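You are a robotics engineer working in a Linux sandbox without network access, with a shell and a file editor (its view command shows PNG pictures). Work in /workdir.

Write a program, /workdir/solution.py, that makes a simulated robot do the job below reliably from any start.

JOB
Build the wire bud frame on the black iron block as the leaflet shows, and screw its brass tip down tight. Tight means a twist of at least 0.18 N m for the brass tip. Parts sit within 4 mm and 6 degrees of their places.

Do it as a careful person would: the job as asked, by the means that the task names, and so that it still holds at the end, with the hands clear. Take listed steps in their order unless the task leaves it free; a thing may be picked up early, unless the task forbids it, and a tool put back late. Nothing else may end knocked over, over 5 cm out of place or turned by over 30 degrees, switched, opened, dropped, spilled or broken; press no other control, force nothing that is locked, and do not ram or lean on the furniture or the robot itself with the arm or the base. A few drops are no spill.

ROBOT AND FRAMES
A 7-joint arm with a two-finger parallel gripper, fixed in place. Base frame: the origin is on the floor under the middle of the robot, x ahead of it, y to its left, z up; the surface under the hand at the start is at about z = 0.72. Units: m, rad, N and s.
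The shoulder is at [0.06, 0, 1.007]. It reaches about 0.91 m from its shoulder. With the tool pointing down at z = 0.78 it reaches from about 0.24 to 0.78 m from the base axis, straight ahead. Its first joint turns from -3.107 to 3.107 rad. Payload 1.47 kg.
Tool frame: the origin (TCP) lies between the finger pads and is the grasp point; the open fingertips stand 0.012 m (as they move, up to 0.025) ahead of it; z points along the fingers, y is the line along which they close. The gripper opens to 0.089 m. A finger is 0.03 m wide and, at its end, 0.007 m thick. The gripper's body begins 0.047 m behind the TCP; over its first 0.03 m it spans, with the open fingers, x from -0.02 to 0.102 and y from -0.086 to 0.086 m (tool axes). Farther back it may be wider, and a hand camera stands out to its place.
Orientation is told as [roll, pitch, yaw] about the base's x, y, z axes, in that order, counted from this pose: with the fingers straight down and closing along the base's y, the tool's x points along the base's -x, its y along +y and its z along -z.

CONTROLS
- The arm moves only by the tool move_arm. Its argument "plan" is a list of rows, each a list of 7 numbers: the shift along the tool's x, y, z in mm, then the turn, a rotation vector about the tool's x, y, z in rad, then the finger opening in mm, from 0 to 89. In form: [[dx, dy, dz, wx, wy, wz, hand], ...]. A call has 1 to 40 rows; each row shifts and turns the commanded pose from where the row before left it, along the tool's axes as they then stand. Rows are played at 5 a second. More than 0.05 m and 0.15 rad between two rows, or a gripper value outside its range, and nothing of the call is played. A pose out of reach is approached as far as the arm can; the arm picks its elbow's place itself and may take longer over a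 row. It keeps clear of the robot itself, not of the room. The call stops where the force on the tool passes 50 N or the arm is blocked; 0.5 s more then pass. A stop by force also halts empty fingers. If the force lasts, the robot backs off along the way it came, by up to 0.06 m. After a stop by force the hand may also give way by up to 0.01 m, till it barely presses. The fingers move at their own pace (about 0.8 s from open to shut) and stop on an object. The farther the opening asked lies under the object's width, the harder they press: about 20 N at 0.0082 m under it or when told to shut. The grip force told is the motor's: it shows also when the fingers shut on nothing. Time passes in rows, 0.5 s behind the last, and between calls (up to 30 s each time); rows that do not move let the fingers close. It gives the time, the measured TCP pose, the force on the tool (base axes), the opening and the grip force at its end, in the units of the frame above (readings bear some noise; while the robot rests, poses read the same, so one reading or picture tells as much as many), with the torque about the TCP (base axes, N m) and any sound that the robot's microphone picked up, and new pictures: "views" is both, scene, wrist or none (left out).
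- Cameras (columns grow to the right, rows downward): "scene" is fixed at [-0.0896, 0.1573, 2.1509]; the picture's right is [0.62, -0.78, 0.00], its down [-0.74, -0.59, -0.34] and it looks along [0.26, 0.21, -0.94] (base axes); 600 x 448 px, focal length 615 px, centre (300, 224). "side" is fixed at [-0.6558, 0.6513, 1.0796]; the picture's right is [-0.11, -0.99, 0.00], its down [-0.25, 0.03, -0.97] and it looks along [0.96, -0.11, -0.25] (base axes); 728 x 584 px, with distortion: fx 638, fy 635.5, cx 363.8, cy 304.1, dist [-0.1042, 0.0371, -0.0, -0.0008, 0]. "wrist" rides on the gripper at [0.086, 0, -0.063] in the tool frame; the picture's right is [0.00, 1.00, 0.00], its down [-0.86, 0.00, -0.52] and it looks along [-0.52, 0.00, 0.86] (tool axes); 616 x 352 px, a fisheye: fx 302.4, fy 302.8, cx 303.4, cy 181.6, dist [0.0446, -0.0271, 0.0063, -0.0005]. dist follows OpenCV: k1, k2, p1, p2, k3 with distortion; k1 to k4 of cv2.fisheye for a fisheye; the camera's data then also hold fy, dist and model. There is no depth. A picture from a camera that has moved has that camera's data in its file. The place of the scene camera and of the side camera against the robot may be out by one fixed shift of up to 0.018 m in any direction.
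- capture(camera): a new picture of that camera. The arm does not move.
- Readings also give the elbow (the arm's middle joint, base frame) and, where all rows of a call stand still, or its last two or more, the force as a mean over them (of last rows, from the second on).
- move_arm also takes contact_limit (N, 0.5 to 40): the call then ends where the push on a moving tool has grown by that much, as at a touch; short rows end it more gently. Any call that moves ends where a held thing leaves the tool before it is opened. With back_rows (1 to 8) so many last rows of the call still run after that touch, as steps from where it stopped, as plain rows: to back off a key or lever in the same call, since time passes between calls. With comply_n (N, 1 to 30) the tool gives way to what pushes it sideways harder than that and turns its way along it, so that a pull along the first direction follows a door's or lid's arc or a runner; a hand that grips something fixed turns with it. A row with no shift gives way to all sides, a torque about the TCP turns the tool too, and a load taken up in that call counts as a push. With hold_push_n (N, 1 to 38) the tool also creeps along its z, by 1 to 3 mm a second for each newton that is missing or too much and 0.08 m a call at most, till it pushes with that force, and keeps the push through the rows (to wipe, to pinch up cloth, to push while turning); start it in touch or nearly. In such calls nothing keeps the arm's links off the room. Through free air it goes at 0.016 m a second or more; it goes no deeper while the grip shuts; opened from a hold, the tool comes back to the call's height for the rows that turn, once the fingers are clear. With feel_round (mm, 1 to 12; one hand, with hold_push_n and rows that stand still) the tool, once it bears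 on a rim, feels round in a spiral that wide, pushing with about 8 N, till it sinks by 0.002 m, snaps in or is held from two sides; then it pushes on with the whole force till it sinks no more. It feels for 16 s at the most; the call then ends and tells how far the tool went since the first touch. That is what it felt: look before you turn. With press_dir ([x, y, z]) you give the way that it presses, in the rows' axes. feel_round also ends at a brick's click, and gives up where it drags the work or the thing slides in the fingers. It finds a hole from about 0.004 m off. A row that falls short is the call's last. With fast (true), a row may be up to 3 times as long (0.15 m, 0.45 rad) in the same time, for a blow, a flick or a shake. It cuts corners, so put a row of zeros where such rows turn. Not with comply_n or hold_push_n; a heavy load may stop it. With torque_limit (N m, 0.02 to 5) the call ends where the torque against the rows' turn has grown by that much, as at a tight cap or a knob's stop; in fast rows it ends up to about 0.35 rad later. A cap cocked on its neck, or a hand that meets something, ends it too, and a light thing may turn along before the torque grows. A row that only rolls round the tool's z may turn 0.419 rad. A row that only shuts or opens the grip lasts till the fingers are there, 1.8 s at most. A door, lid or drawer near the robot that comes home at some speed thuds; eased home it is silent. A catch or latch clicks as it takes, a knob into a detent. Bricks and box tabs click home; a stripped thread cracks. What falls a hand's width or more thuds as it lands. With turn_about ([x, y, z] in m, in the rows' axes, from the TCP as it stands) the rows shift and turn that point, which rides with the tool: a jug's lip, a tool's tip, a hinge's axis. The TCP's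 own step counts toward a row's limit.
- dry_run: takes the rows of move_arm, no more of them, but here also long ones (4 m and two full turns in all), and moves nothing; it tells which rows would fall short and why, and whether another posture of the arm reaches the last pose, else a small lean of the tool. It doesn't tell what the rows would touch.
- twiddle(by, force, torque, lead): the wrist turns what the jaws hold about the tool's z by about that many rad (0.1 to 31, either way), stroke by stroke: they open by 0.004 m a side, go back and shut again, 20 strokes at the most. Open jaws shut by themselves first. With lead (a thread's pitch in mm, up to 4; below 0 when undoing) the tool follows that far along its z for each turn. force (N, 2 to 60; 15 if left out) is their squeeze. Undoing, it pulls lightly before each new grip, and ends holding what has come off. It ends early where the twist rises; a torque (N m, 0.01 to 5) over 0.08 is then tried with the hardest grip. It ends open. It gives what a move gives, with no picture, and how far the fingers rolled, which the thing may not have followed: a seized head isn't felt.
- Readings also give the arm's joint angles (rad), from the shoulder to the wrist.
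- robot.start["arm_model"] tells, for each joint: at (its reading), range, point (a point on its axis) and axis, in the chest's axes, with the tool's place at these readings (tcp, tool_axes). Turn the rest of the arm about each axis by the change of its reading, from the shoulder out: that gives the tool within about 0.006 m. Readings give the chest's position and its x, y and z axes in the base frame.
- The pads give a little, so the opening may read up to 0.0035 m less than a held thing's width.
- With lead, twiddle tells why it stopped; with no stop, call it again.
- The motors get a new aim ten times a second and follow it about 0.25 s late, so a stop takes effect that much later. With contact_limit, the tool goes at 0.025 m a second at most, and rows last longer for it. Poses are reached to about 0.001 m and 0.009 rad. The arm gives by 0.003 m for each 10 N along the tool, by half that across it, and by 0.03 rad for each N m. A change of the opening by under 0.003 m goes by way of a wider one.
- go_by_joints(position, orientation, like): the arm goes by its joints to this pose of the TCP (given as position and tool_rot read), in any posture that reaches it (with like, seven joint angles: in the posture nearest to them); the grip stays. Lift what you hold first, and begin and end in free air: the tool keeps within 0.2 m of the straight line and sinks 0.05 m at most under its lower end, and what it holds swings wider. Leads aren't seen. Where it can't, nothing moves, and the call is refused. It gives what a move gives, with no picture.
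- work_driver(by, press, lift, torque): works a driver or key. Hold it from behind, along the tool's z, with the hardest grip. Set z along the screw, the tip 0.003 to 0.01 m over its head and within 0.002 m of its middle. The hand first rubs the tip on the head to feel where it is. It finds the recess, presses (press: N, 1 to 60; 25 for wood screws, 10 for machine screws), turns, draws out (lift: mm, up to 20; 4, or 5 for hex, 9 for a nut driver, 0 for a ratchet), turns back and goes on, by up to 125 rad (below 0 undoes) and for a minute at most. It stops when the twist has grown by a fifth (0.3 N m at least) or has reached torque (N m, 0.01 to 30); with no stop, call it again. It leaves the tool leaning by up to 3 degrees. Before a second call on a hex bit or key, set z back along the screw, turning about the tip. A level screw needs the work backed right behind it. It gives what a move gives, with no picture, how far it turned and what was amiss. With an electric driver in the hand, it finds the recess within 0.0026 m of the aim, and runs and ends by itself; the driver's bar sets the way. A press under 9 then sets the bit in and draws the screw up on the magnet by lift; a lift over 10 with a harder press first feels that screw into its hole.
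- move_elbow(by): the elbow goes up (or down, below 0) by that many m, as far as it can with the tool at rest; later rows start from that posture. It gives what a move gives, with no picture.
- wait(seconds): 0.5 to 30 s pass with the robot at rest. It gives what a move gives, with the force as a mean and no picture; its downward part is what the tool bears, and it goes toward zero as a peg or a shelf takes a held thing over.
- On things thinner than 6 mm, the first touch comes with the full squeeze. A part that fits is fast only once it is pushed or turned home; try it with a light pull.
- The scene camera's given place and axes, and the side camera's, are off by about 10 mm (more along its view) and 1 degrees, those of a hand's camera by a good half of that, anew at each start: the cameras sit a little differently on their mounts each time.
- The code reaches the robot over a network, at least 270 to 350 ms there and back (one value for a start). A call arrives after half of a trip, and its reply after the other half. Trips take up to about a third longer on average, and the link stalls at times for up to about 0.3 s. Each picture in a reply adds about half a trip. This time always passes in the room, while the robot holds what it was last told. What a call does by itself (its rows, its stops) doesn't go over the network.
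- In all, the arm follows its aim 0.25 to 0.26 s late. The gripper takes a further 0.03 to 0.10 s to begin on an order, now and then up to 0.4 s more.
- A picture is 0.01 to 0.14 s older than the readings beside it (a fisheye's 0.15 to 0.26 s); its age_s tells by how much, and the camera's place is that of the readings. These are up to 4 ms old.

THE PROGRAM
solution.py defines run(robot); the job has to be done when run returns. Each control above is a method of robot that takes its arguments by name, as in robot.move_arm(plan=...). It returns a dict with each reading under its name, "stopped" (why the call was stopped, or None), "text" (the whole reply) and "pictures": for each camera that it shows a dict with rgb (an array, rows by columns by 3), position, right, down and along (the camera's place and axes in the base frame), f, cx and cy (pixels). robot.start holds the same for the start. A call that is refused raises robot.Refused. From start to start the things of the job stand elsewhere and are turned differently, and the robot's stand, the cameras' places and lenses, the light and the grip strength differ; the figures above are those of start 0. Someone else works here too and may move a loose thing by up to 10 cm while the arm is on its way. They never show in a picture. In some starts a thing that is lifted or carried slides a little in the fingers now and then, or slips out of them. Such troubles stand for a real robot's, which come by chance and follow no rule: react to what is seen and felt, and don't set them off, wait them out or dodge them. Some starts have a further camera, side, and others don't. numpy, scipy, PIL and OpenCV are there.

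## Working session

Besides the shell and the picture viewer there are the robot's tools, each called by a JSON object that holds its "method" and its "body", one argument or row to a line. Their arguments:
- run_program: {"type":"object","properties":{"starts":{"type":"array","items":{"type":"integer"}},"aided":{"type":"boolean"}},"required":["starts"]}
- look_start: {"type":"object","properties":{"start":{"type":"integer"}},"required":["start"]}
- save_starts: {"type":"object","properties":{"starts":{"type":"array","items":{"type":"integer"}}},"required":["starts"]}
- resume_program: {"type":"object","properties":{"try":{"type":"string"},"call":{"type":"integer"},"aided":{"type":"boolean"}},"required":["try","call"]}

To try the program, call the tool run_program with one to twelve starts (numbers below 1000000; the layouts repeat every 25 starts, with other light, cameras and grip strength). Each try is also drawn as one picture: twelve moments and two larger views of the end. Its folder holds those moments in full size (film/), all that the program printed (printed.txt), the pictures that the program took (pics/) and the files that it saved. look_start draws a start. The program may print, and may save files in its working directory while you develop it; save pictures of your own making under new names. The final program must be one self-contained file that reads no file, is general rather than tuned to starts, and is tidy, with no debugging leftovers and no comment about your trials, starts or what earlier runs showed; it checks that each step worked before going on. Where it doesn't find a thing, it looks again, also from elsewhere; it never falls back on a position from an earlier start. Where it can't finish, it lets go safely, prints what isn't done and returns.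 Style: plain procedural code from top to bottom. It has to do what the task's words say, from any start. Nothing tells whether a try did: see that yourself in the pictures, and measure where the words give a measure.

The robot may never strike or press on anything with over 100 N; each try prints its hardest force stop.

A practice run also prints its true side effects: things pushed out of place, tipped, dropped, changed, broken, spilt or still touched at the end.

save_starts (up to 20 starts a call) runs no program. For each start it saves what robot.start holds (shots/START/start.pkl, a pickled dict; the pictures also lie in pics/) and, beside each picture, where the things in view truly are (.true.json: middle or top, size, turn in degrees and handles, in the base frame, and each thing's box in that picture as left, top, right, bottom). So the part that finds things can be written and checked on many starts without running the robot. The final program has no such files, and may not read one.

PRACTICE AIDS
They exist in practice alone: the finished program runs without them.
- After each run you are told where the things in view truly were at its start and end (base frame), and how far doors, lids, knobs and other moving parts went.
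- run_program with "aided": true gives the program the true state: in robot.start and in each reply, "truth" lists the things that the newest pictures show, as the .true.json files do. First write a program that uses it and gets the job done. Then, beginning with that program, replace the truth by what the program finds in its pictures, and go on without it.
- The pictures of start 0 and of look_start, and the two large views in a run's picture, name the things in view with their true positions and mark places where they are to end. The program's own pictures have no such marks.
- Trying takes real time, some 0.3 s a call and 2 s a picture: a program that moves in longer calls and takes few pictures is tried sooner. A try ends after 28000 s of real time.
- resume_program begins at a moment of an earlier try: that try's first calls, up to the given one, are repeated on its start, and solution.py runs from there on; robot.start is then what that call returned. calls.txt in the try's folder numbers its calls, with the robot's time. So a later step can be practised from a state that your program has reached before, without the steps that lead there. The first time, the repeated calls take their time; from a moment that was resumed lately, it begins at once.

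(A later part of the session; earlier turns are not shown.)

```bash
cd /workdir && cat src/a_head.py src/b_move.py src/c_cam.py
```

```text
"""Builds the wire bud frame on the iron block: ribs, band, hoops, crown cup and brass tip.

Lengths are in metres and angles in radians; finger openings are in millimetres.
"""
from types import SimpleNamespace

import cv2
import numpy as np
from scipy import ndimage
from scipy.optimize import least_squares
from scipy.spatial.transform import Rotation

UP = np.array([0.0, 0.0, 1.0])
MM = 0.001

# The robot.
TOOL_DOWN = np.diag([-1.0, 1.0, -1.0])
SHOULDER = np.array([0.06, 0.0, 1.007])
CAMERA_AT = np.array([0.0862, 0.0, -0.0628])
CAMERA_AXES = np.array([[0.0, -0.856, -0.517], [1.0, 0.0, 0.0], [0.0, -0.517, 0.856]])

# The block, with heights counted from its top.
BLOCK_HEIGHT = 0.030
SLOT_MIDDLE = 0.043
SLOT_DEPTH = 0.024

# The two parts boards: half sizes and places, away from the robot and toward the block.
BOARD_HEIGHT = 0.009
BOARD_HALF = np.array([0.100, 0.190])
HOLDERS = [(-0.020, 0.158), (-0.020, 0.116), (-0.020, 0.074), (-0.020, 0.032)]
HOLDER_HALF, HOLDER_HEIGHT, RAIL_HEIGHT = (0.026, 0.012), 0.027, 0.020
RAILS = {1: [((-0.020, -0.090), (0.005, 0.052)), ((0.020, -0.090), (0.005, 0.052))],
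         -1: [((0.0, -0.030), (0.086, 0.005)), ((0.0, -0.110), (0.086, 0.005))]}
FREE_SPOTS = [(1, 0.055, 0.130), (1, 0.055, 0.040), (-1, 0.055, 0.130), (-1, 0.055, 0.060), (-1, 0.0, -0.070)]

# A rib: outward and upward from the middle of its foot's lower edge.
RIB_GRIP = (0.009, 0.169)
RIB_PRONG = (0.054, 0.075)
RIB_HEIGHT = 0.234

# The other parts. Heights count from a part's middle, and seat is that middle's height over the block's top.
# The fingers take a part at the height grip, where it is width millimetres thick.
BAND = SimpleNamespace(name="woven band", radius=0.0905, half=0.0115, seat=0.0635, grip=0.006, width=4.0,
                       wire=0.0032, wires=(-0.010, 0.010))
LARGE_HOOP = SimpleNamespace(name="large hoop", radius=0.0725, half=0.0035, seat=0.121, grip=0.0, width=6.0,
                             wire=0.005, wires=(0.0,))
SMALL_HOOP = SimpleNamespace(name="small hoop", radius=0.036, half=0.0035, seat=0.166, grip=0.0, width=77.0,
                             wire=0.005, wires=(0.0,))
CUP = SimpleNamespace(name="crown cup", radius=0.025, half=0.011, seat=0.205, grip=-0.001, width=50.0,
                      profile=np.array([(-11, 25), (4, 25), (11, 21)]) * MM)
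TIP = SimpleNamespace(name="brass tip", radius=0.013, half=0.018, seat=0.234, grip=-0.010, width=26.0,
                      profile=np.array([(-18, 13), (-4.5, 13), (0, 11.2), (8, 5.8), (18, 1.3)]) * MM)

THREAD_PITCH, TWIST = 1.25, 0.27

# The frame as an obstacle (radius, height over the table), and how near the block the leaflet's foot may stand.
FRAME_OUTLINE = [(0.026, 0.285), (0.047, 0.205), (0.083, 0.160), (0.099, 0.108)]
LEAFLET_NEAREST = 0.115

# Places to look at when a part is sought (from the block: away from the robot, to the left).
TABLE_SWEEP = [(0.0, -0.55), (0.1, -0.3), (-0.1, -0.15), (0.1, 0.0), (-0.1, 0.15), (0.05, 0.4), (-0.1, -0.4)]

# Offsets in millimetres at which a rib's foot is tried on its slot: along and across it.
SLOT_PROBES = ([(0, 0), (0, 0), (-2.5, 0), (2.5, 0), (-5, 0), (5, 0), (0, 1.5), (0, -1.5), (-7.5, 0), (7.5, 0)]
               + [(along, across) for along in (-2.5, 2.5, -5, 5) for across in (1.5, -1.5)]
               + [(-10, 0), (10, 0), (-12.5, 0), (12.5, 0), (0, 3), (0, -3)])

# Offsets in millimetres at which a part is tried on the stud: along and across the fingers' closing line.
STUD_PROBES = [(0, 0), (0, 1.4), (0, -1.4), (1.2, 0), (-1.2, 0), (0, 0), (0, 2.8), (0, -2.8),
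               (1.2, 1.4), (-1.2, 1.4), (1.2, -1.4), (-1.2, -1.4), (0, 0), (0, 4.2), (0, -4.2), (0, 0)]

S = SimpleNamespace()


class Unfinished(Exception):
    """A step that cannot be completed."""


# ---------------------------------------------------------------- geometry

def turn(vector):
    return Rotation.from_rotvec(vector).as_matrix()


def turn_of(matrix):
    return Rotation.from_matrix(matrix).as_rotvec()


def wrap(angle, period=2 * np.pi):
    return (angle + period / 2) % period - period / 2


def heading(angle):
    """Level unit vectors for one angle or an array of angles."""
    return np.stack([np.cos(angle), np.sin(angle), np.zeros_like(angle)], -1)


def angle_of(vector):
    return float(np.arctan2(vector[1], vector[0]))


def bearing(point):
    """Direction of a point as seen from the shoulder."""
    return angle_of(point - SHOULDER)


def unit(vector):
    return vector / (np.linalg.norm(vector, axis=-1, keepdims=True) + 1e-12)


def angle_between(one, other):
    return float(np.arccos(np.clip(one @ other, -1, 1)))


def level(vector):
    return np.array([vector[0], vector[1], 0.0])


def at_height(point, z):
    return np.array([point[0], point[1], z])


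def upright(yaw):
    """Tool axes with the fingers straight down and the camera on the side that yaw points to."""
    return turn(UP * (yaw + np.pi)) @ TOOL_DOWN


# ---------------------------------------------------------------- moving

def reading():
    """The measured place and axes of the tool."""
    axes = Rotation.from_euler("xyz", S.reply["tool_rot"]).as_matrix() @ TOOL_DOWN
    return np.array(S.reply["position"], float), axes


def stretch(place, axes):
    """Distance from the shoulder to the wrist; the arm is straight at 0.649."""
    arm = place - SHOULDER
    axial = arm @ axes[:, 2]
    return float(np.hypot(np.linalg.norm(arm - axial * axes[:, 2]) - 0.076, axial - 0.247))


def leaned(place, axes, angle):
    """The axes turned so that the fingers point away from the robot."""
    return turn(heading(bearing(place) - np.pi / 2) * angle) @ axes


def within_reach(place, axes, limit=0.63):
    """The axes, leaned no more than the arm needs to get there."""
    for angle in np.arange(0.0, 1.3, 0.02):
        if stretch(place, leaned(place, axes, angle)) < limit:
            break
    return leaned(place, axes, angle)


def lean_and_roll(place, axes):
    """Splits tool axes into a lean from the vertical and the wrist's roll from its middle."""
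    pivot = np.cross(-UP, axes[:, 2])
    lean = pivot / max(np.linalg.norm(pivot), 1e-9) * np.arccos(np.clip(-axes[2, 2], -1, 1))
    return lean, wrap(angle_of(turn(-lean) @ axes[:, 0]) - bearing(place))


def line(start, end, step=0.045, swing=0.14):
    """Poses along a straight line, turning the shortest way."""
    rotation = turn_of(start[1].T @ end[1])
    count = max(1, int(np.ceil(max(np.linalg.norm(end[0] - start[0]) / step, np.linalg.norm(rotation) / swing))))
    return [(start[0] + (end[0] - start[0]) * k / count, start[1] @ turn(rotation * k / count))
            for k in range(1, count + 1)]


def arc(start, end):
    """Poses along a curve round the robot that keeps the wrist's roll within its range."""
    def numbers(pose):
        lean, roll = lean_and_roll(*pose)
        return np.r_[np.linalg.norm(level(pose[0] - SHOULDER)), bearing(pose[0]), pose[0][2], roll, lean]

    def pose_of(x):
        place = at_height(SHOULDER + x[0] * heading(x[1]), x[2])
        return place, within_reach(place, turn(x[4:]) @ upright(x[1] + x[3]), limit)

    limit = max(0.63, stretch(*start), stretch(*end)) + 0.002
    first, last = numbers(start), numbers(end)
    way = np.hypot(max(first[0], last[0]) * (last[1] - first[1]), np.linalg.norm((last - first)[[0, 2]]))
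    swing = np.hypot(last[1] + last[3] - first[1] - first[3], np.linalg.norm(last[4:] - first[4:]))
    count = max(1, int(np.ceil(max(way / 0.044, swing / 0.135))))
    poses = [start]
    for k in range(1, count + 1):
        poses += line(poses[-1], end if k == count else pose_of(first + (last - first) * k / count), 0.049, 0.148)
    return poses[1:]


def play(poses, still=0, views="none", **options):
    """Sends the tool through the poses and keeps track of its commanded pose. True if nothing stopped it."""
    poses = list(poses) + [poses[-1] if poses else S.pose] * still
    while poses:
        batch, poses = poses[:40], poses[40:]
        trail = [S.pose] + batch
        plan = [[*(a[1].T @ (b[0] - a[0]) / MM), *turn_of(a[1].T @ b[1]), S.opening] for a, b in zip(trail, batch)]
        S.reply = S.robot.move_arm(plan=np.array(plan, float).tolist(), views="none" if poses else views, **options)
        S.pose = batch[-1]
        place, axes = reading()
        if S.reply["stopped"]:
            steps = [pose for a, b in zip(trail, batch) for pose in line(a, b, 0.3 * MM, 0.003)]
            S.pose = min(steps, key=lambda pose: np.linalg.norm(pose[0] - place)
                         + 0.1 * np.linalg.norm(turn_of(pose[1].T @ axes)))
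        fell_short = "out of reach" in S.reply["text"]
        if fell_short or "now the measured one" in S.reply["text"] or np.linalg.norm(S.pose[0] - place) > 0.008:
            S.pose = (place, axes)
        if fell_short or S.reply["stopped"]:
            return False
    return True


def move(place, axes=None, step=0.045, **options):
    """A straight move of the tool."""
    return play(line(S.pose, (place, S.pose[1] if axes is None else axes), step), **options)


def fingers(opening, still=2, **options):
    S.opening = opening
    play([], still, **options)


def joint_frames(angles):
    """Tool pose, joint points and joint axes of the arm at these joint angles."""
    model = S.robot.start["arm_model"]
    chest = np.array(S.robot.start["chest position"])
    rotation, shift, points, axes = np.eye(3), np.zeros(3), [], []
    for axis, point, angle, rest in zip(model["axis"], model["point"], angles, model["at"]):
        axis, point = unit(np.array(axis)), chest + point
        points.append(rotation @ point + shift)
        axes.append(rotation @ axis)
        step = turn(axis * (angle - rest))
        shift, rotation = shift + rotation @ (point - step @ point), rotation @ step
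    tool = rotation @ (chest + model["tcp"]) + shift, rotation @ np.array(model["tool_axes"]).T
    return tool, np.array(points), np.array(axes)


def plain_posture(place, axes):
    """Joint angles for a pose with the elbow up."""
    angles = np.array([bearing(place), 0, 0, 1.8, 0, 1.2, -lean_and_roll(place, axes)[1]])
    for _ in range(40):
        tool, points, joints = joint_frames(angles)
        jacobian = np.vstack([np.cross(joints, tool[0] - points).T, 0.3 * joints.T])
        jacobian[:, 2] = 0
        miss = np.r_[place - tool[0], 0.3 * turn_of(axes @ tool[1].T)]
        change = jacobian.T @ np.linalg.solve(jacobian @ jacobian.T + 1e-4 * np.eye(6), miss)
        angles += change / max(1.0, np.abs(change).max() / 0.3)
    return angles


def go_by_joints(place, axes):
    """Goes to a pose high over the table and takes up the plain posture there."""
    angles = Rotation.from_matrix(axes @ TOOL_DOWN).as_euler("xyz")
    try:
        S.reply = S.robot.go_by_joints(position=place.tolist(), orientation=angles.tolist(),
                                       like=plain_posture(place, axes).tolist())
    except S.robot.Refused:
        return play(arc(S.pose, (place, axes)))
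    S.pose = reading() if S.reply["stopped"] else (place, axes)
    return not S.reply["stopped"]


def elbow_up():
    """Brings the elbow back over the arm's line, so that the forearm stays high."""
    if abs(S.reply["joint angles"][2]) > 0.35:
        S.reply = S.robot.move_elbow(by=0.3)


def viewpoint(target, distance, yaw, slant=0.3, floor=0.0):
    """A tool pose that shows the target from that distance, with the camera on the yaw side.

    slant is the angle between the line of sight and the fingers; floor is the lowest height of the tool.
    """
    for angle in np.arange(0.0, 1.3, 0.03):
        axes = leaned(target, upright(yaw), angle)
        sight = axes @ np.array([-np.sin(slant), 0, np.cos(slant)])
        place = target - sight * distance - axes @ CAMERA_AT
        place = place - sight * max(0.0, floor - place[2]) / max(-sight[2], 0.3)
        if stretch(place, axes) < 0.625:
            break
    return place, axes


def look_from(pose):
    """Goes there, comes to rest and takes a picture with the hand's camera."""
    play(arc(S.pose, pose), still=3, views="wrist")
    return wrist_picture()


def holding(point, place, axes, limit=0.632):
    """The tool pose that puts a point of the tool at a place, leaning no more than the reach asks."""
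    for angle in np.arange(0.0, 1.0, 0.01):
        leaning = leaned(place, axes, angle)
        if stretch(place - leaning @ point, leaning) < limit:
            break
    return place - leaning @ point, leaning


def carry(point, places, axes, start=None, limit=0.632):
    """Poses that take a point of the tool along straight lines through the places."""
    poses = [start or S.pose]
    for place in places:
        here = poses[-1][0] + poses[-1][1] @ point
        for waypoint, _ in line((here, axes), (place, axes), 0.04):
            poses += line(poses[-1], holding(point, waypoint, axes, limit), 0.049)
    return poses[1:]


def where(point):
    """Measured place of a point that rides with the tool."""
    place, axes = reading()
    return place + axes @ point


def in_tool(place):
    """A place in the tool's measured axes."""
    origin, axes = reading()
    return axes.T @ (place - origin)


def aim(point, target, loose=None):
    """Brings a point of the tool over the target, as finely as the arm's millimetre steps allow.

    A miss in the direction loose counts for less.
    """
    weights = np.eye(3) if loose is None else np.eye(3) - 0.6 * np.outer(loose, loose)
    steps = patch(np.zeros(3), 0.0, span(MM, MM), span(MM, MM)).reshape(-1, 3)
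    for _ in range(4):
        miss = level(target - where(point))
        options = np.round(miss / MM) * MM + steps
        costs = np.linalg.norm((miss - options) @ weights, axis=1)
        if np.linalg.norm(miss @ weights) < max(0.5 * MM, costs.min() + 0.15 * MM):
            break
        if not move(S.pose[0] + options[costs.argmin()], still=1):
            break


def clear_height():
    """A height of the tool at which the fingers pass over everything."""
    return S.block[2] + 0.268


def rise():
    """Straight up to the clear height."""
    if S.pose[0][2] < clear_height():
        play(carry(np.zeros(3), [at_height(S.pose[0], clear_height())], S.pose[1], limit=0.64))


def gap():
    """The measured opening of the fingers in millimetres."""
    return S.reply["finger_gap"] / MM


# ---------------------------------------------------------------- pictures

def wrist_picture():
    """The newest picture of the hand's camera, tied to the tool's measured place."""
    picture = dict(S.reply["pictures"]["wrist"], tool=reading()[0])
    smooth = cv2.GaussianBlur(picture["rgb"].astype(np.float32), (0, 0), 0.7)
    red, green, blue, _ = shares(smooth)
    picture["tone"] = np.sqrt(smooth + 10)
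    picture["brass"] = ramp(blue / red, 0.55, 0.35) * ramp(green / red, 1.75, 1.35)
    return picture


def camera(picture, mount=None):
    """Place and axes of the hand's camera, with the error of its mount taken out."""
    mount = S.mount if mount is None else mount
    axes = Rotation.from_matrix(np.stack([picture["right"], picture["down"], picture["along"]], 1)).as_matrix()
    return picture["tool"] + axes @ (CAMERA_AT @ CAMERA_AXES + mount[:3]), axes @ turn(mount[3:])


def project(picture, points, mount=None):
    """Pixels (column, row) at which the fisheye shows these points."""
    place, axes = camera(picture, mount)
    local = (points - place) @ axes
    radius = np.hypot(local[..., 0], local[..., 1]) + 1e-12
    angle = np.arctan2(radius, local[..., 2])
    bent = angle * (1 + np.polyval([*picture["dist"][::-1], 0], np.minimum(angle, 1.5) ** 2)) / radius
    return np.stack([picture["f"] * local[..., 0] * bent + picture["cx"],
                     picture["fy"] * local[..., 1] * bent + picture["cy"]], -1)


def sample(picture, points, layer="rgb"):
    """The picture's values at a two-dimensional array of points; NaN outside the picture."""
    pixels = project(picture, points).astype(np.float32)
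    return cv2.remap(np.asarray(picture[layer], np.float32), pixels[..., 0], pixels[..., 1], cv2.INTER_LINEAR,
                     borderMode=cv2.BORDER_CONSTANT, borderValue=(np.nan,) * 3)


def patch(centre, yaw, along, across):
    """A level grid of points, indexed by the offsets along yaw and to the left of it."""
    return centre + along[:, None, None] * heading(yaw) + across[None, :, None] * heading(yaw + np.pi / 2)


def span(half, step):
    count = int(round(half / step))
    return np.arange(-count, count + 1) * step


def shares(colours):
    """Red, green and blue as parts of their sum, and the brightness."""
    total = colours.sum(-1) + 3.0
    return (colours[..., 0] + 1) / total, (colours[..., 1] + 1) / total, (colours[..., 2] + 1) / total, total / 3


def ramp(value, low, high):
    return np.nan_to_num(np.clip((value - low) / (high - low), 0, 1))


def correlate(image, kernel):
    return cv2.filter2D(image.astype(np.float32), -1, kernel.astype(np.float32), borderType=cv2.BORDER_CONSTANT)
```

```bash
cd /workdir && cat src/d_block.py src/e_board.py src/f_prong.py src/g_parts.py src/h_survey.py
```

```text
# ---------------------------------------------------------------- seeing the block

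def spot_block(picture, centre, half):
    """Best match of the grey disc with eight dark slots near centre: score, middle of its top, yaw."""
    step = 1.5 * MM
    points = patch(centre, 0.0, span(half, step), span(half, step))
    red, green, blue, light = shares(sample(picture, points))
    light = np.nan_to_num(light)
    closed = cv2.morphologyEx(light, cv2.MORPH_CLOSE, np.ones((7, 7), np.uint8))
    dark = np.minimum((closed - light) / (closed + 10), 0.5)
    grey = ramp(np.maximum(red, green) - blue, 0.10, 0.05) * ramp(closed, 200, 150) * ramp(closed, 8, 16)
    x, y = np.meshgrid(span(0.066, step), span(0.066, step), indexing="ij")
    radius, angle = np.hypot(x, y), np.arctan2(y, x)
    disc = (radius < 0.064).astype(float)
    greyness = correlate(grey, disc / disc.sum())
    best = (0.0, centre, 0.0)
    for yaw in np.arange(-22.5, 22.5, 3.0) * np.pi / 180:
        aside = radius * np.abs(np.sin(wrap(angle - yaw, np.pi / 4)))
        slots = np.exp(-(aside / 0.0018) ** 2) * (np.abs(radius - SLOT_MIDDLE) < 0.0165)
        plain = disc * (aside > 0.004)
        score = correlate(dark, slots / slots.sum() - plain / plain.sum()) * greyness ** 2
        peak = np.unravel_index(score.argmax(), score.shape)
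        if score[peak] > best[0]:
            best = (float(score[peak]), points[peak], yaw)
    return best


def slot_pixels(picture, block, yaw):
    """The middles of the slots that lie in plain view: pairs of slot number and pixel."""
    along, across = span(0.023, 0.25 * MM), span(0.008, 0.25 * MM)
    middle = np.abs(along) < 0.010
    found = []
    for slot in range(8):
        way = yaw + slot * np.pi / 4
        centre = block + SLOT_MIDDLE * heading(way)
        light = sample(picture, patch(centre, way, along, across)).mean(-1)
        if np.isnan(light).any():
            continue
        dark = 1 - light / np.median(light)
        profile = dark[middle].mean(0)
        if profile.max() < 0.35 or dark.min() < -0.45:
            continue
        weight = np.clip(profile - 0.3 * profile.max(), 0, None)
        aside = weight @ across / weight.sum()
        lengthwise = dark[:, np.abs(across - aside) < MM].mean(1)
        weight = np.clip(lengthwise / max(np.median(lengthwise[middle]), 0.01), 0.25, 0.75) - 0.25
        if abs(weight.sum() * 0.5 * MM - 0.033) < 0.003:
            outward = weight @ along / weight.sum()
            found.append((slot, project(picture, centre + outward * heading(way) + aside * heading(way + np.pi / 2))))
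    return found


def slot_misses(sights, block, yaw, mount):
    misses = [project(picture, block + SLOT_MIDDLE * heading(yaw + slot * np.pi / 4), mount) - pixel
              for picture, slot, pixel in sights]
    return np.ravel(misses)


def fit_mount(pictures):
    """Finds the camera's mount and the block together; gives the number of slots used and their scatter."""
    guesses = [spot_block(picture, S.block, 0.11)[1:] for picture in pictures]
    for _ in range(3):
        sights = []
        for picture, (block, yaw) in zip(pictures, guesses):
            sights += [(picture, *seen) for seen in slot_pixels(picture, block, S.yaw + wrap(yaw - S.yaw, np.pi / 4))]
        if len(sights) < 12:
            return len(sights), np.inf

        def misses(x):
            return np.r_[slot_misses(sights, x[6:9], x[9], x[:6]), x[:6] * 10]

        fit = least_squares(misses, np.r_[S.mount, S.block, S.yaw], x_scale=MM, loss="soft_l1", f_scale=0.3)
        S.mount, S.block, S.yaw = fit.x[:6], fit.x[6:9], fit.x[9]
        guesses = [(S.block, S.yaw)] * len(pictures)
    return len(sights), float(np.std(fit.fun))


# ---------------------------------------------------------------- seeing the boards

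def table_height():
    return S.block[2] - BLOCK_HEIGHT


def cloth_and_wood(colours):
    """How much each colour looks like the green cloth, and like the brown of a board."""
    red, green, blue, light = shares(colours)
    return ramp(green - red, 0.04, 0.12), ramp(red - green, 0.01, 0.04) * ramp(light, 150, 110)


def spot_board(picture, side):
    """Best match of a brown board on the cloth, left (1) or right (-1) of the block: score, middle, yaw."""
    step = 4 * MM
    centre = at_height(S.block, table_height() + BOARD_HEIGHT)
    x, y = np.meshgrid(span(0.115, step), span(0.205, step), indexing="ij")
    outside = np.maximum(np.abs(x) - BOARD_HALF[0], np.abs(y) - BOARD_HALF[1])
    inner, border = (outside < -0.002) * np.where(outside > -0.02, 3.0, 1.0), 1.0 * (outside > 0.002)
    best = (0.0, centre, 0.0)
    for yaw in bearing(S.block) + span(0.8, 0.04):
        points = patch(centre + side * 0.33 * heading(yaw + np.pi / 2), yaw, span(0.26, step), span(0.36, step))
        cloth, wood = cloth_and_wood(sample(picture, points))
        score = correlate(wood - cloth, inner / inner.sum()).clip(0) * correlate(cloth, border / border.sum())
        peak = np.unravel_index(score.argmax(), score.shape)
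        if score[peak] > best[0]:
            best = (float(score[peak]), points[peak], yaw)
    return best


def board_edges(picture, centre, yaw, reach):
    """Points on the board's upper edges, where they stand against the cloth, each with its side's number."""
    steps = span(reach, 0.5 * MM)
    eye = camera(picture)[0]
    found = []
    for side in range(4):
        outward = heading(yaw + side * np.pi / 2)
        middle = centre + BOARD_HALF[side % 2] * outward
        if (eye - middle) @ outward > 0:
            continue
        points = patch(middle, yaw + side * np.pi / 2, steps, span(BOARD_HALF[1 - side % 2] - 0.01, 0.005))
        for row, colours in zip(points.swapaxes(0, 1), sample(picture, points).swapaxes(0, 1)):
            inner, outer = colours[:4].mean(0), colours[-4:].mean(0)
            if np.isnan(colours).any() or cloth_and_wood(inner)[1] < 0.5 or cloth_and_wood(outer)[0] < 0.9:
                continue
            tint = colours[:, 1] - colours[:, 0]
            share = (tint - tint[:4].mean()) / (tint[-4:].mean() - tint[:4].mean())
            within = (1 - ramp(share, 0.2, 0.8)).mean()
            found.append((side, row[0] + (row[-1] - row[0]) * within))
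    return found


def fit_board(pictures, centre, yaw):
    """Fits the board's outline: its middle, its yaw and the number of edge points that agree."""
    agreeing = 0
    for reach in (0.014, 0.006, 0.005):
        edges = [edge for picture in pictures for edge in board_edges(picture, centre, yaw, reach)]
        if len(edges) < 20:
            return centre, yaw, 0
        sides, points = np.array([edge[0] for edge in edges]), np.array([edge[1] for edge in edges])

        def misses(x):
            outward = heading(x[2] + sides * np.pi / 2)
            edge = ((points - np.r_[x[:2], 0]) * outward).sum(1) - BOARD_HALF[sides % 2] - x[3]
            return np.r_[edge, 0.1 * (x[:2] - centre[:2]), 0.3 * x[3]]

        fit = least_squares(misses, [*centre[:2], yaw, 0], x_scale=MM, loss="soft_l1", f_scale=0.3 * MM)
        centre, yaw = at_height(fit.x, centre[2]), fit.x[2]
        agreeing = int((np.abs(fit.fun) < MM).sum())
    return centre, yaw, agreeing


# ---------------------------------------------------------------- seeing a rib

def prong_end(picture, expected, outward, aside, length, width):
    """Where a rib's lowest prong, seen end-on from above, ends: the point at the expected height, and its contrast.

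    The end is sought within length of the expected point along outward, and within width along aside.
    """
    step = 0.25 * MM
    along, across = span(length + 0.007, step), span(width + 0.003, step)
    points = expected + along[:, None, None] * outward + across[None, :, None] * aside
    colours = ndimage.gaussian_filter(np.nan_to_num(sample(picture, points)), (0, 1.5, 0))
    colours = np.sqrt(colours + 10)
    left, middle, right = colours[:, :-24], colours[:, 12:-12], colours[:, 24:]
    wire = np.minimum(np.linalg.norm(middle - left, axis=2), np.linalg.norm(middle - right, axis=2))
    seen = ramp(wire, 0.4, 1.6)
    total = np.cumsum(seen, 0)
    score = ((total[28:-28] - total[:-56]) - (total[56:] - total[28:-28])) / 28
    score += 0.02 * ndimage.uniform_filter1d(wire, 28, 0)[14:-42]
    row, column = np.unravel_index(score.argmax(), score.shape)
    profile = wire[row + 16:row + 41, column]
    inside = np.median(profile[2:9])
    end = along[row + 22] + step * (ramp(profile[6:], 0.3 * inside, 0.7 * inside).sum() - 0.5)
    weight = np.clip(wire[row + 14:row + 26].mean(0) - 0.5 * inside, 0, None)[max(column - 8, 0):column + 9] + 1e-9
    offset = weight @ across[12:-12][max(column - 8, 0):column + 9] / weight.sum()
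    return expected + end * outward + offset * aside, float(score[row, column])



# ---------------------------------------------------------------- seeing rings, cup and tip

def spokes(axes, count):
    """Unit vectors all round each of several axes."""
    first = unit(np.cross(axes, [0.59, 0.47, 0.66]))
    angles = np.arange(count)[:, None] * 2 * np.pi / count
    return first[:, None] * np.cos(angles) + np.cross(axes, first)[:, None] * np.sin(angles)


def circle_edges(picture, centres, axes, radius, count):
    """Points round several circles, and the directions that lead across each circle in the picture."""
    outward = spokes(axes, count)
    points = centres[:, None] + radius * outward
    return points, unit(np.cross(np.cross(axes[:, None], outward), points - camera(picture)[0]))


def silhouette(picture, centres, axes, profile):
    """Points on the outline of a round solid in several poses, with outward directions and weights."""
    outward = spokes(unit(centres - camera(picture)[0]), 20)
    along = (outward * axes[:, None]).sum(-1, keepdims=True)
    across = outward - along * axes[:, None]
    extent = along * profile[:, 0] + np.linalg.norm(across, axis=-1, keepdims=True) * profile[:, 1]
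    farthest = profile[extent.argmax(-1)]
    corners = centres[:, None] + farthest[..., :1] * axes[:, None] + farthest[..., 1:] * unit(across)
    sides = np.roll(corners, -1, 1) - corners
    normals = unit(outward + np.roll(outward, -1, 1))
    lengths = np.abs((sides * unit(np.roll(outward, -1, 1) - outward)).sum(-1))
    points = np.concatenate([corners + sides * share for share in (0.17, 0.5, 0.83)], 1)
    return points, np.tile(normals, (1, 3, 1)), np.tile(lengths / lengths.sum(1, keepdims=True), 3) / 3


def pixel_size(picture, centres):
    return np.linalg.norm(centres.mean(0) - camera(picture)[0]) / picture["f"]


def step_across(picture, points, across):
    """How clearly the colour changes across an outline, from 0 to 1 at each of its points."""
    change = sample(picture, points + across, "tone") - sample(picture, points - across, "tone")
    return np.nan_to_num(np.tanh(np.linalg.norm(change, axis=-1) / 2.0), nan=0.2)


def ring_match(picture, part, centres, axes):
    """How well a ring in each of these poses follows a wire in the picture."""
    total = 0.0
    for height in part.wires:
        points, across = circle_edges(picture, centres + height * axes, axes, part.radius, 72)
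        clear = 0.7 * part.wire + 1.2 * pixel_size(picture, centres)
        left, one, other, right = (sample(picture, points + across * offset, "tone")
                                   for offset in (-clear, -0.2 * part.wire, 0.2 * part.wire, clear))
        wire = (one + other) / 2
        contrast = np.minimum(np.linalg.norm(wire - left, axis=-1), np.linalg.norm(wire - right, axis=-1))
        grey = ramp(wire[..., 2] / wire.max(-1), 0.72, 0.85)
        total += np.where(np.isnan(contrast), 0.2, np.tanh(contrast / 2.5) * grey).mean(1)
    return total / len(part.wires)


def cup_match(picture, centres, axes):
    """How well the cup in each of these poses explains the picture: its hole, its even top, its outline."""
    pixel = pixel_size(picture, centres)
    tops = centres + CUP.half * axes
    hole, rim = (circle_edges(picture, tops, axes, radius, 24) for radius in (0.0047, CUP.profile[-1, 1]))
    outline, outward, weights = silhouette(picture, centres, axes, CUP.profile)
    face = np.nan_to_num(sample(picture, tops[:, None] + 0.013 * spokes(axes, 16), "tone"))
    even = ramp(face.std(1).max(-1), 1.6, 0.6) * ramp((face[..., 2] / (face.max(-1) + 0.01)).mean(1), 0.75, 0.86)
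    edges = (0.35 * step_across(picture, hole[0], hole[1] * 1.3 * pixel).mean(1)
             + 0.4 * step_across(picture, rim[0], rim[1] * 1.5 * pixel).mean(1)
             + 0.25 * (step_across(picture, outline, outward * 1.5 * pixel) * weights).sum(1))
    return edges * (0.3 + 0.7 * even)


def tip_match(picture, centres, axes):
    """How well the tip's outline in each of these poses parts brass from what is not brass."""
    pixel = pixel_size(picture, centres)
    outline, outward, weights = silhouette(picture, centres, axes, TIP.profile)
    inside, outside = (np.nan_to_num(sample(picture, outline + outward * way * (2 * pixel + 0.001), "brass"))
                       for way in (-1, 1))
    edge = step_across(picture, outline, outward * 1.3 * pixel)
    return ((inside - outside) * (0.3 + 0.7 * edge) * weights).sum(1)


def match(pictures, part, centres, axes):
    if part is CUP:
        return np.mean([cup_match(picture, centres, axes) for picture in pictures], 0)
    if part is TIP:
        return np.mean([tip_match(picture, centres, axes) for picture in pictures], 0)
    return np.mean([ring_match(picture, part, centres, axes) for picture in pictures], 0)


def fit_part(pictures, part, centre, axis, shifts, tilts, frame=np.eye(3), rounds=14):
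    """Searches round a pose for the one that matches the pictures best: its match, middle and axis.

    shifts and tilts tell how far to search along and about the axes of the frame.
    """
    random = np.random.default_rng(0)
    spread = np.r_[shifts, tilts]

    def poses(trials):
        steps = np.clip(trials, -3, 3) * spread
        return centre + steps[:, :3] @ frame.T, Rotation.from_rotvec(steps[:, 3:] @ frame.T).apply(axis)

    mean, scatter, best = np.zeros(6), np.eye(6), np.zeros((1, 6))
    for count in [600] + [160] * rounds:
        trials = np.vstack([best, random.multivariate_normal(mean, scatter, count)])
        scores = match(pictures, part, *poses(trials)) - 0.002 * (trials ** 2).sum(1)
        leaders = trials[np.argsort(-scores)[:20]]
        weights = np.linspace(2, 0.1, 20) / 21
        scatter = 0.25 * scatter + 0.75 * np.cov(leaders.T, aweights=weights)
        mean, best = weights @ leaders, leaders[:1]
    centres, axes = poses(best)
    return float(match(pictures, part, centres, axes)[0]), centres[0], axes[0]


def likely_places(picture, part, centre, half):
    """The few places on the table near centre that look most like the part."""
    step = 1.5 * MM
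    points = patch(at_height(centre, table_height() + 0.024), 0.0, span(half, step), span(half, step))
    radius = np.hypot(*np.meshgrid(span(part.radius + 0.012, step), span(part.radius + 0.012, step)))

    def mean_within(image, inner, outer):
        zone = (radius >= inner) & (radius < outer)
        return correlate(np.nan_to_num(image), zone / zone.sum())

    tone = np.nan_to_num(sample(picture, points, "tone"))
    grey = ramp(tone[..., 2] / (tone.max(-1) + 0.01), 0.75, 0.86)
    if part is TIP:
        brass = sample(picture, points, "brass")
        score = mean_within(brass, 0, 0.011) - mean_within(brass, 0.020, 0.025)
    elif part is CUP:
        green = tone[..., 1]
        face = mean_within(green, 0.008, 0.016)
        uneven = np.sqrt(np.abs(mean_within(green ** 2, 0.008, 0.016) - face ** 2))
        hole = np.abs(face - mean_within(green, 0, 0.003))
        score = np.tanh(hole / 3) * ramp(uneven, 1.5, 0.2) * mean_within(grey, 0.008, 0.016) ** 2
    else:
        ridge = cv2.morphologyEx(tone[..., 2], cv2.MORPH_TOPHAT, np.ones((7, 7), np.uint8))
        score = mean_within(np.tanh(ridge / 2) * grey, part.radius - 0.003, part.radius + 0.003)
    peaks = np.argwhere((score == ndimage.maximum_filter(score, 13)) & (score > 0.15))
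    return [points[tuple(peak)] for peak in sorted(peaks, key=lambda peak: -score[tuple(peak)])[:3]]


def spot_part(pictures, part, centre, half):
    """The best match of the part on the table near centre: its match, middle and axis."""
    places = []
    for place in (place for picture in pictures for place in likely_places(picture, part, centre, half)):
        if all(np.linalg.norm(place - other) > 0.008 for other in places):
            places.append(place)
    drop = 0.010 if part is CUP else 0.004
    found = [fit_part(pictures, part, place - drop * UP, UP, [0.004, 0.004, 0.005], [0.12, 0.12, 0.0], rounds=6)
             for place in places]
    if not found:
        return 0.0, centre, UP
    _, centre, axis = max(found, key=lambda fit: fit[0])
    guesses = [axis, UP] + (list(unit(heading(np.arange(6) * np.pi / 3) + 0.2 * UP)) if part is TIP else [])
    tilt = 0.25 if part is TIP else 0.003 / part.radius
    return max((fit_part(pictures, part, centre, guess, [0.003] * 3, [tilt] * 3) for guess in guesses),
               key=lambda fit: fit[0])

# ---------------------------------------------------------------- finding the work

def find_block():
    """Looks along the table until the block shows."""
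    start = bearing(S.pose[0])
    for attempt, way in enumerate((0.6 * start, 0.0, 0.6, -0.6, 1.2, -1.2, 0.3, -0.3, 0.9, -0.9)):
        target = at_height(SHOULDER + 0.56 * heading(way), 0.75)
        pose = viewpoint(target, 0.44, way, 0.5, 1.08)
        if attempt == 0:
            go_by_joints(*pose)
        picture = look_from(pose)
        score, block, yaw = spot_block(picture, target, 0.45)
        if score > 0.1:
            picture = look_from(viewpoint(block, 0.42, bearing(block), 0.35, 1.05))
            score, S.block, S.yaw = spot_block(picture, block, 0.15)
            if score > 0.15:
                return picture
    raise Unfinished("the iron block was not found")


def block_views(twist):
    """Poses all round the block, two of them leaning, from which the camera's mount can be told."""
    way = bearing(S.block)
    poses = []
    for yaw, slant, lean in ((2.3, 0.3, 0), (1.1, 0.55, 0.4), (0, 0.1, 0), (-1.1, 0.55, -0.4), (-2.3, 0.3, 0)):
        place, axes = viewpoint(S.block, 0.36 + 0.1 * abs(lean), way + yaw + twist, slant, 1.02)
        swing = turn(heading(way) * lean)
        poses.append((S.block + swing @ (place - S.block), swing @ axes))
    return poses


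def find_board(picture, side):
    """Finds one parts board roughly and takes a picture from above it."""
    score, centre, yaw = spot_board(picture, side)
    if score < 0.3:
        centre, yaw = S.block + side * 0.28 * heading(bearing(S.block) + np.pi / 2), bearing(S.block)
    for distance in (0.38, 0.44, 0.40):
        picture = look_from(viewpoint(centre, distance, yaw, 0.3, 1.02))
        score, found, turned = spot_board(picture, side)
        if score > 0.5 and np.linalg.norm(found - centre) < 0.04:
            return picture, found, turned
        if score > 0.2:
            centre, yaw = found, turned
    raise Unfinished("a parts board was not found")


def survey():
    """Finds the block and the two boards, and how the hand's camera sits on its mount."""
    move(at_height(S.pose[0], max(S.pose[0][2], 1.13)))
    pictures = [find_block()]
    boards = {1: find_board(pictures[0], 1)}
    pictures += [look_from(pose) for pose in block_views(0.0)]
    boards[-1] = find_board(pictures[0], -1)
    pictures += [boards[1][0], boards[-1][0]]
    for twist in (0.4, -0.4, None):
        count, scatter = fit_mount(pictures)
        note('mount', count, scatter, S.mount * 1000, S.block * 1000, np.degrees(S.yaw))
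        if count >= 30 and scatter < 0.4:
            break
        if twist is None:
            raise Unfinished("the block's slots could not be measured")
        pictures = [look_from(pose) for pose in block_views(twist)]
    S.boards = {}
    for side, (picture, centre, yaw) in boards.items():
        centre, yaw, agreeing = fit_board([picture], at_height(centre, table_height() + BOARD_HEIGHT), yaw)
        note('board', side, centre * 1000, np.degrees(yaw), agreeing)
        if agreeing < 60:
            raise Unfinished("a parts board could not be measured")
        S.boards[side] = (centre, yaw)


def on_board(side, outward, inward):
    """The point of a board that lies so far from its middle, away from the robot and toward the block."""
    centre, yaw = S.boards[side]
    return centre + outward * heading(yaw) - side * inward * heading(yaw + np.pi / 2)
```

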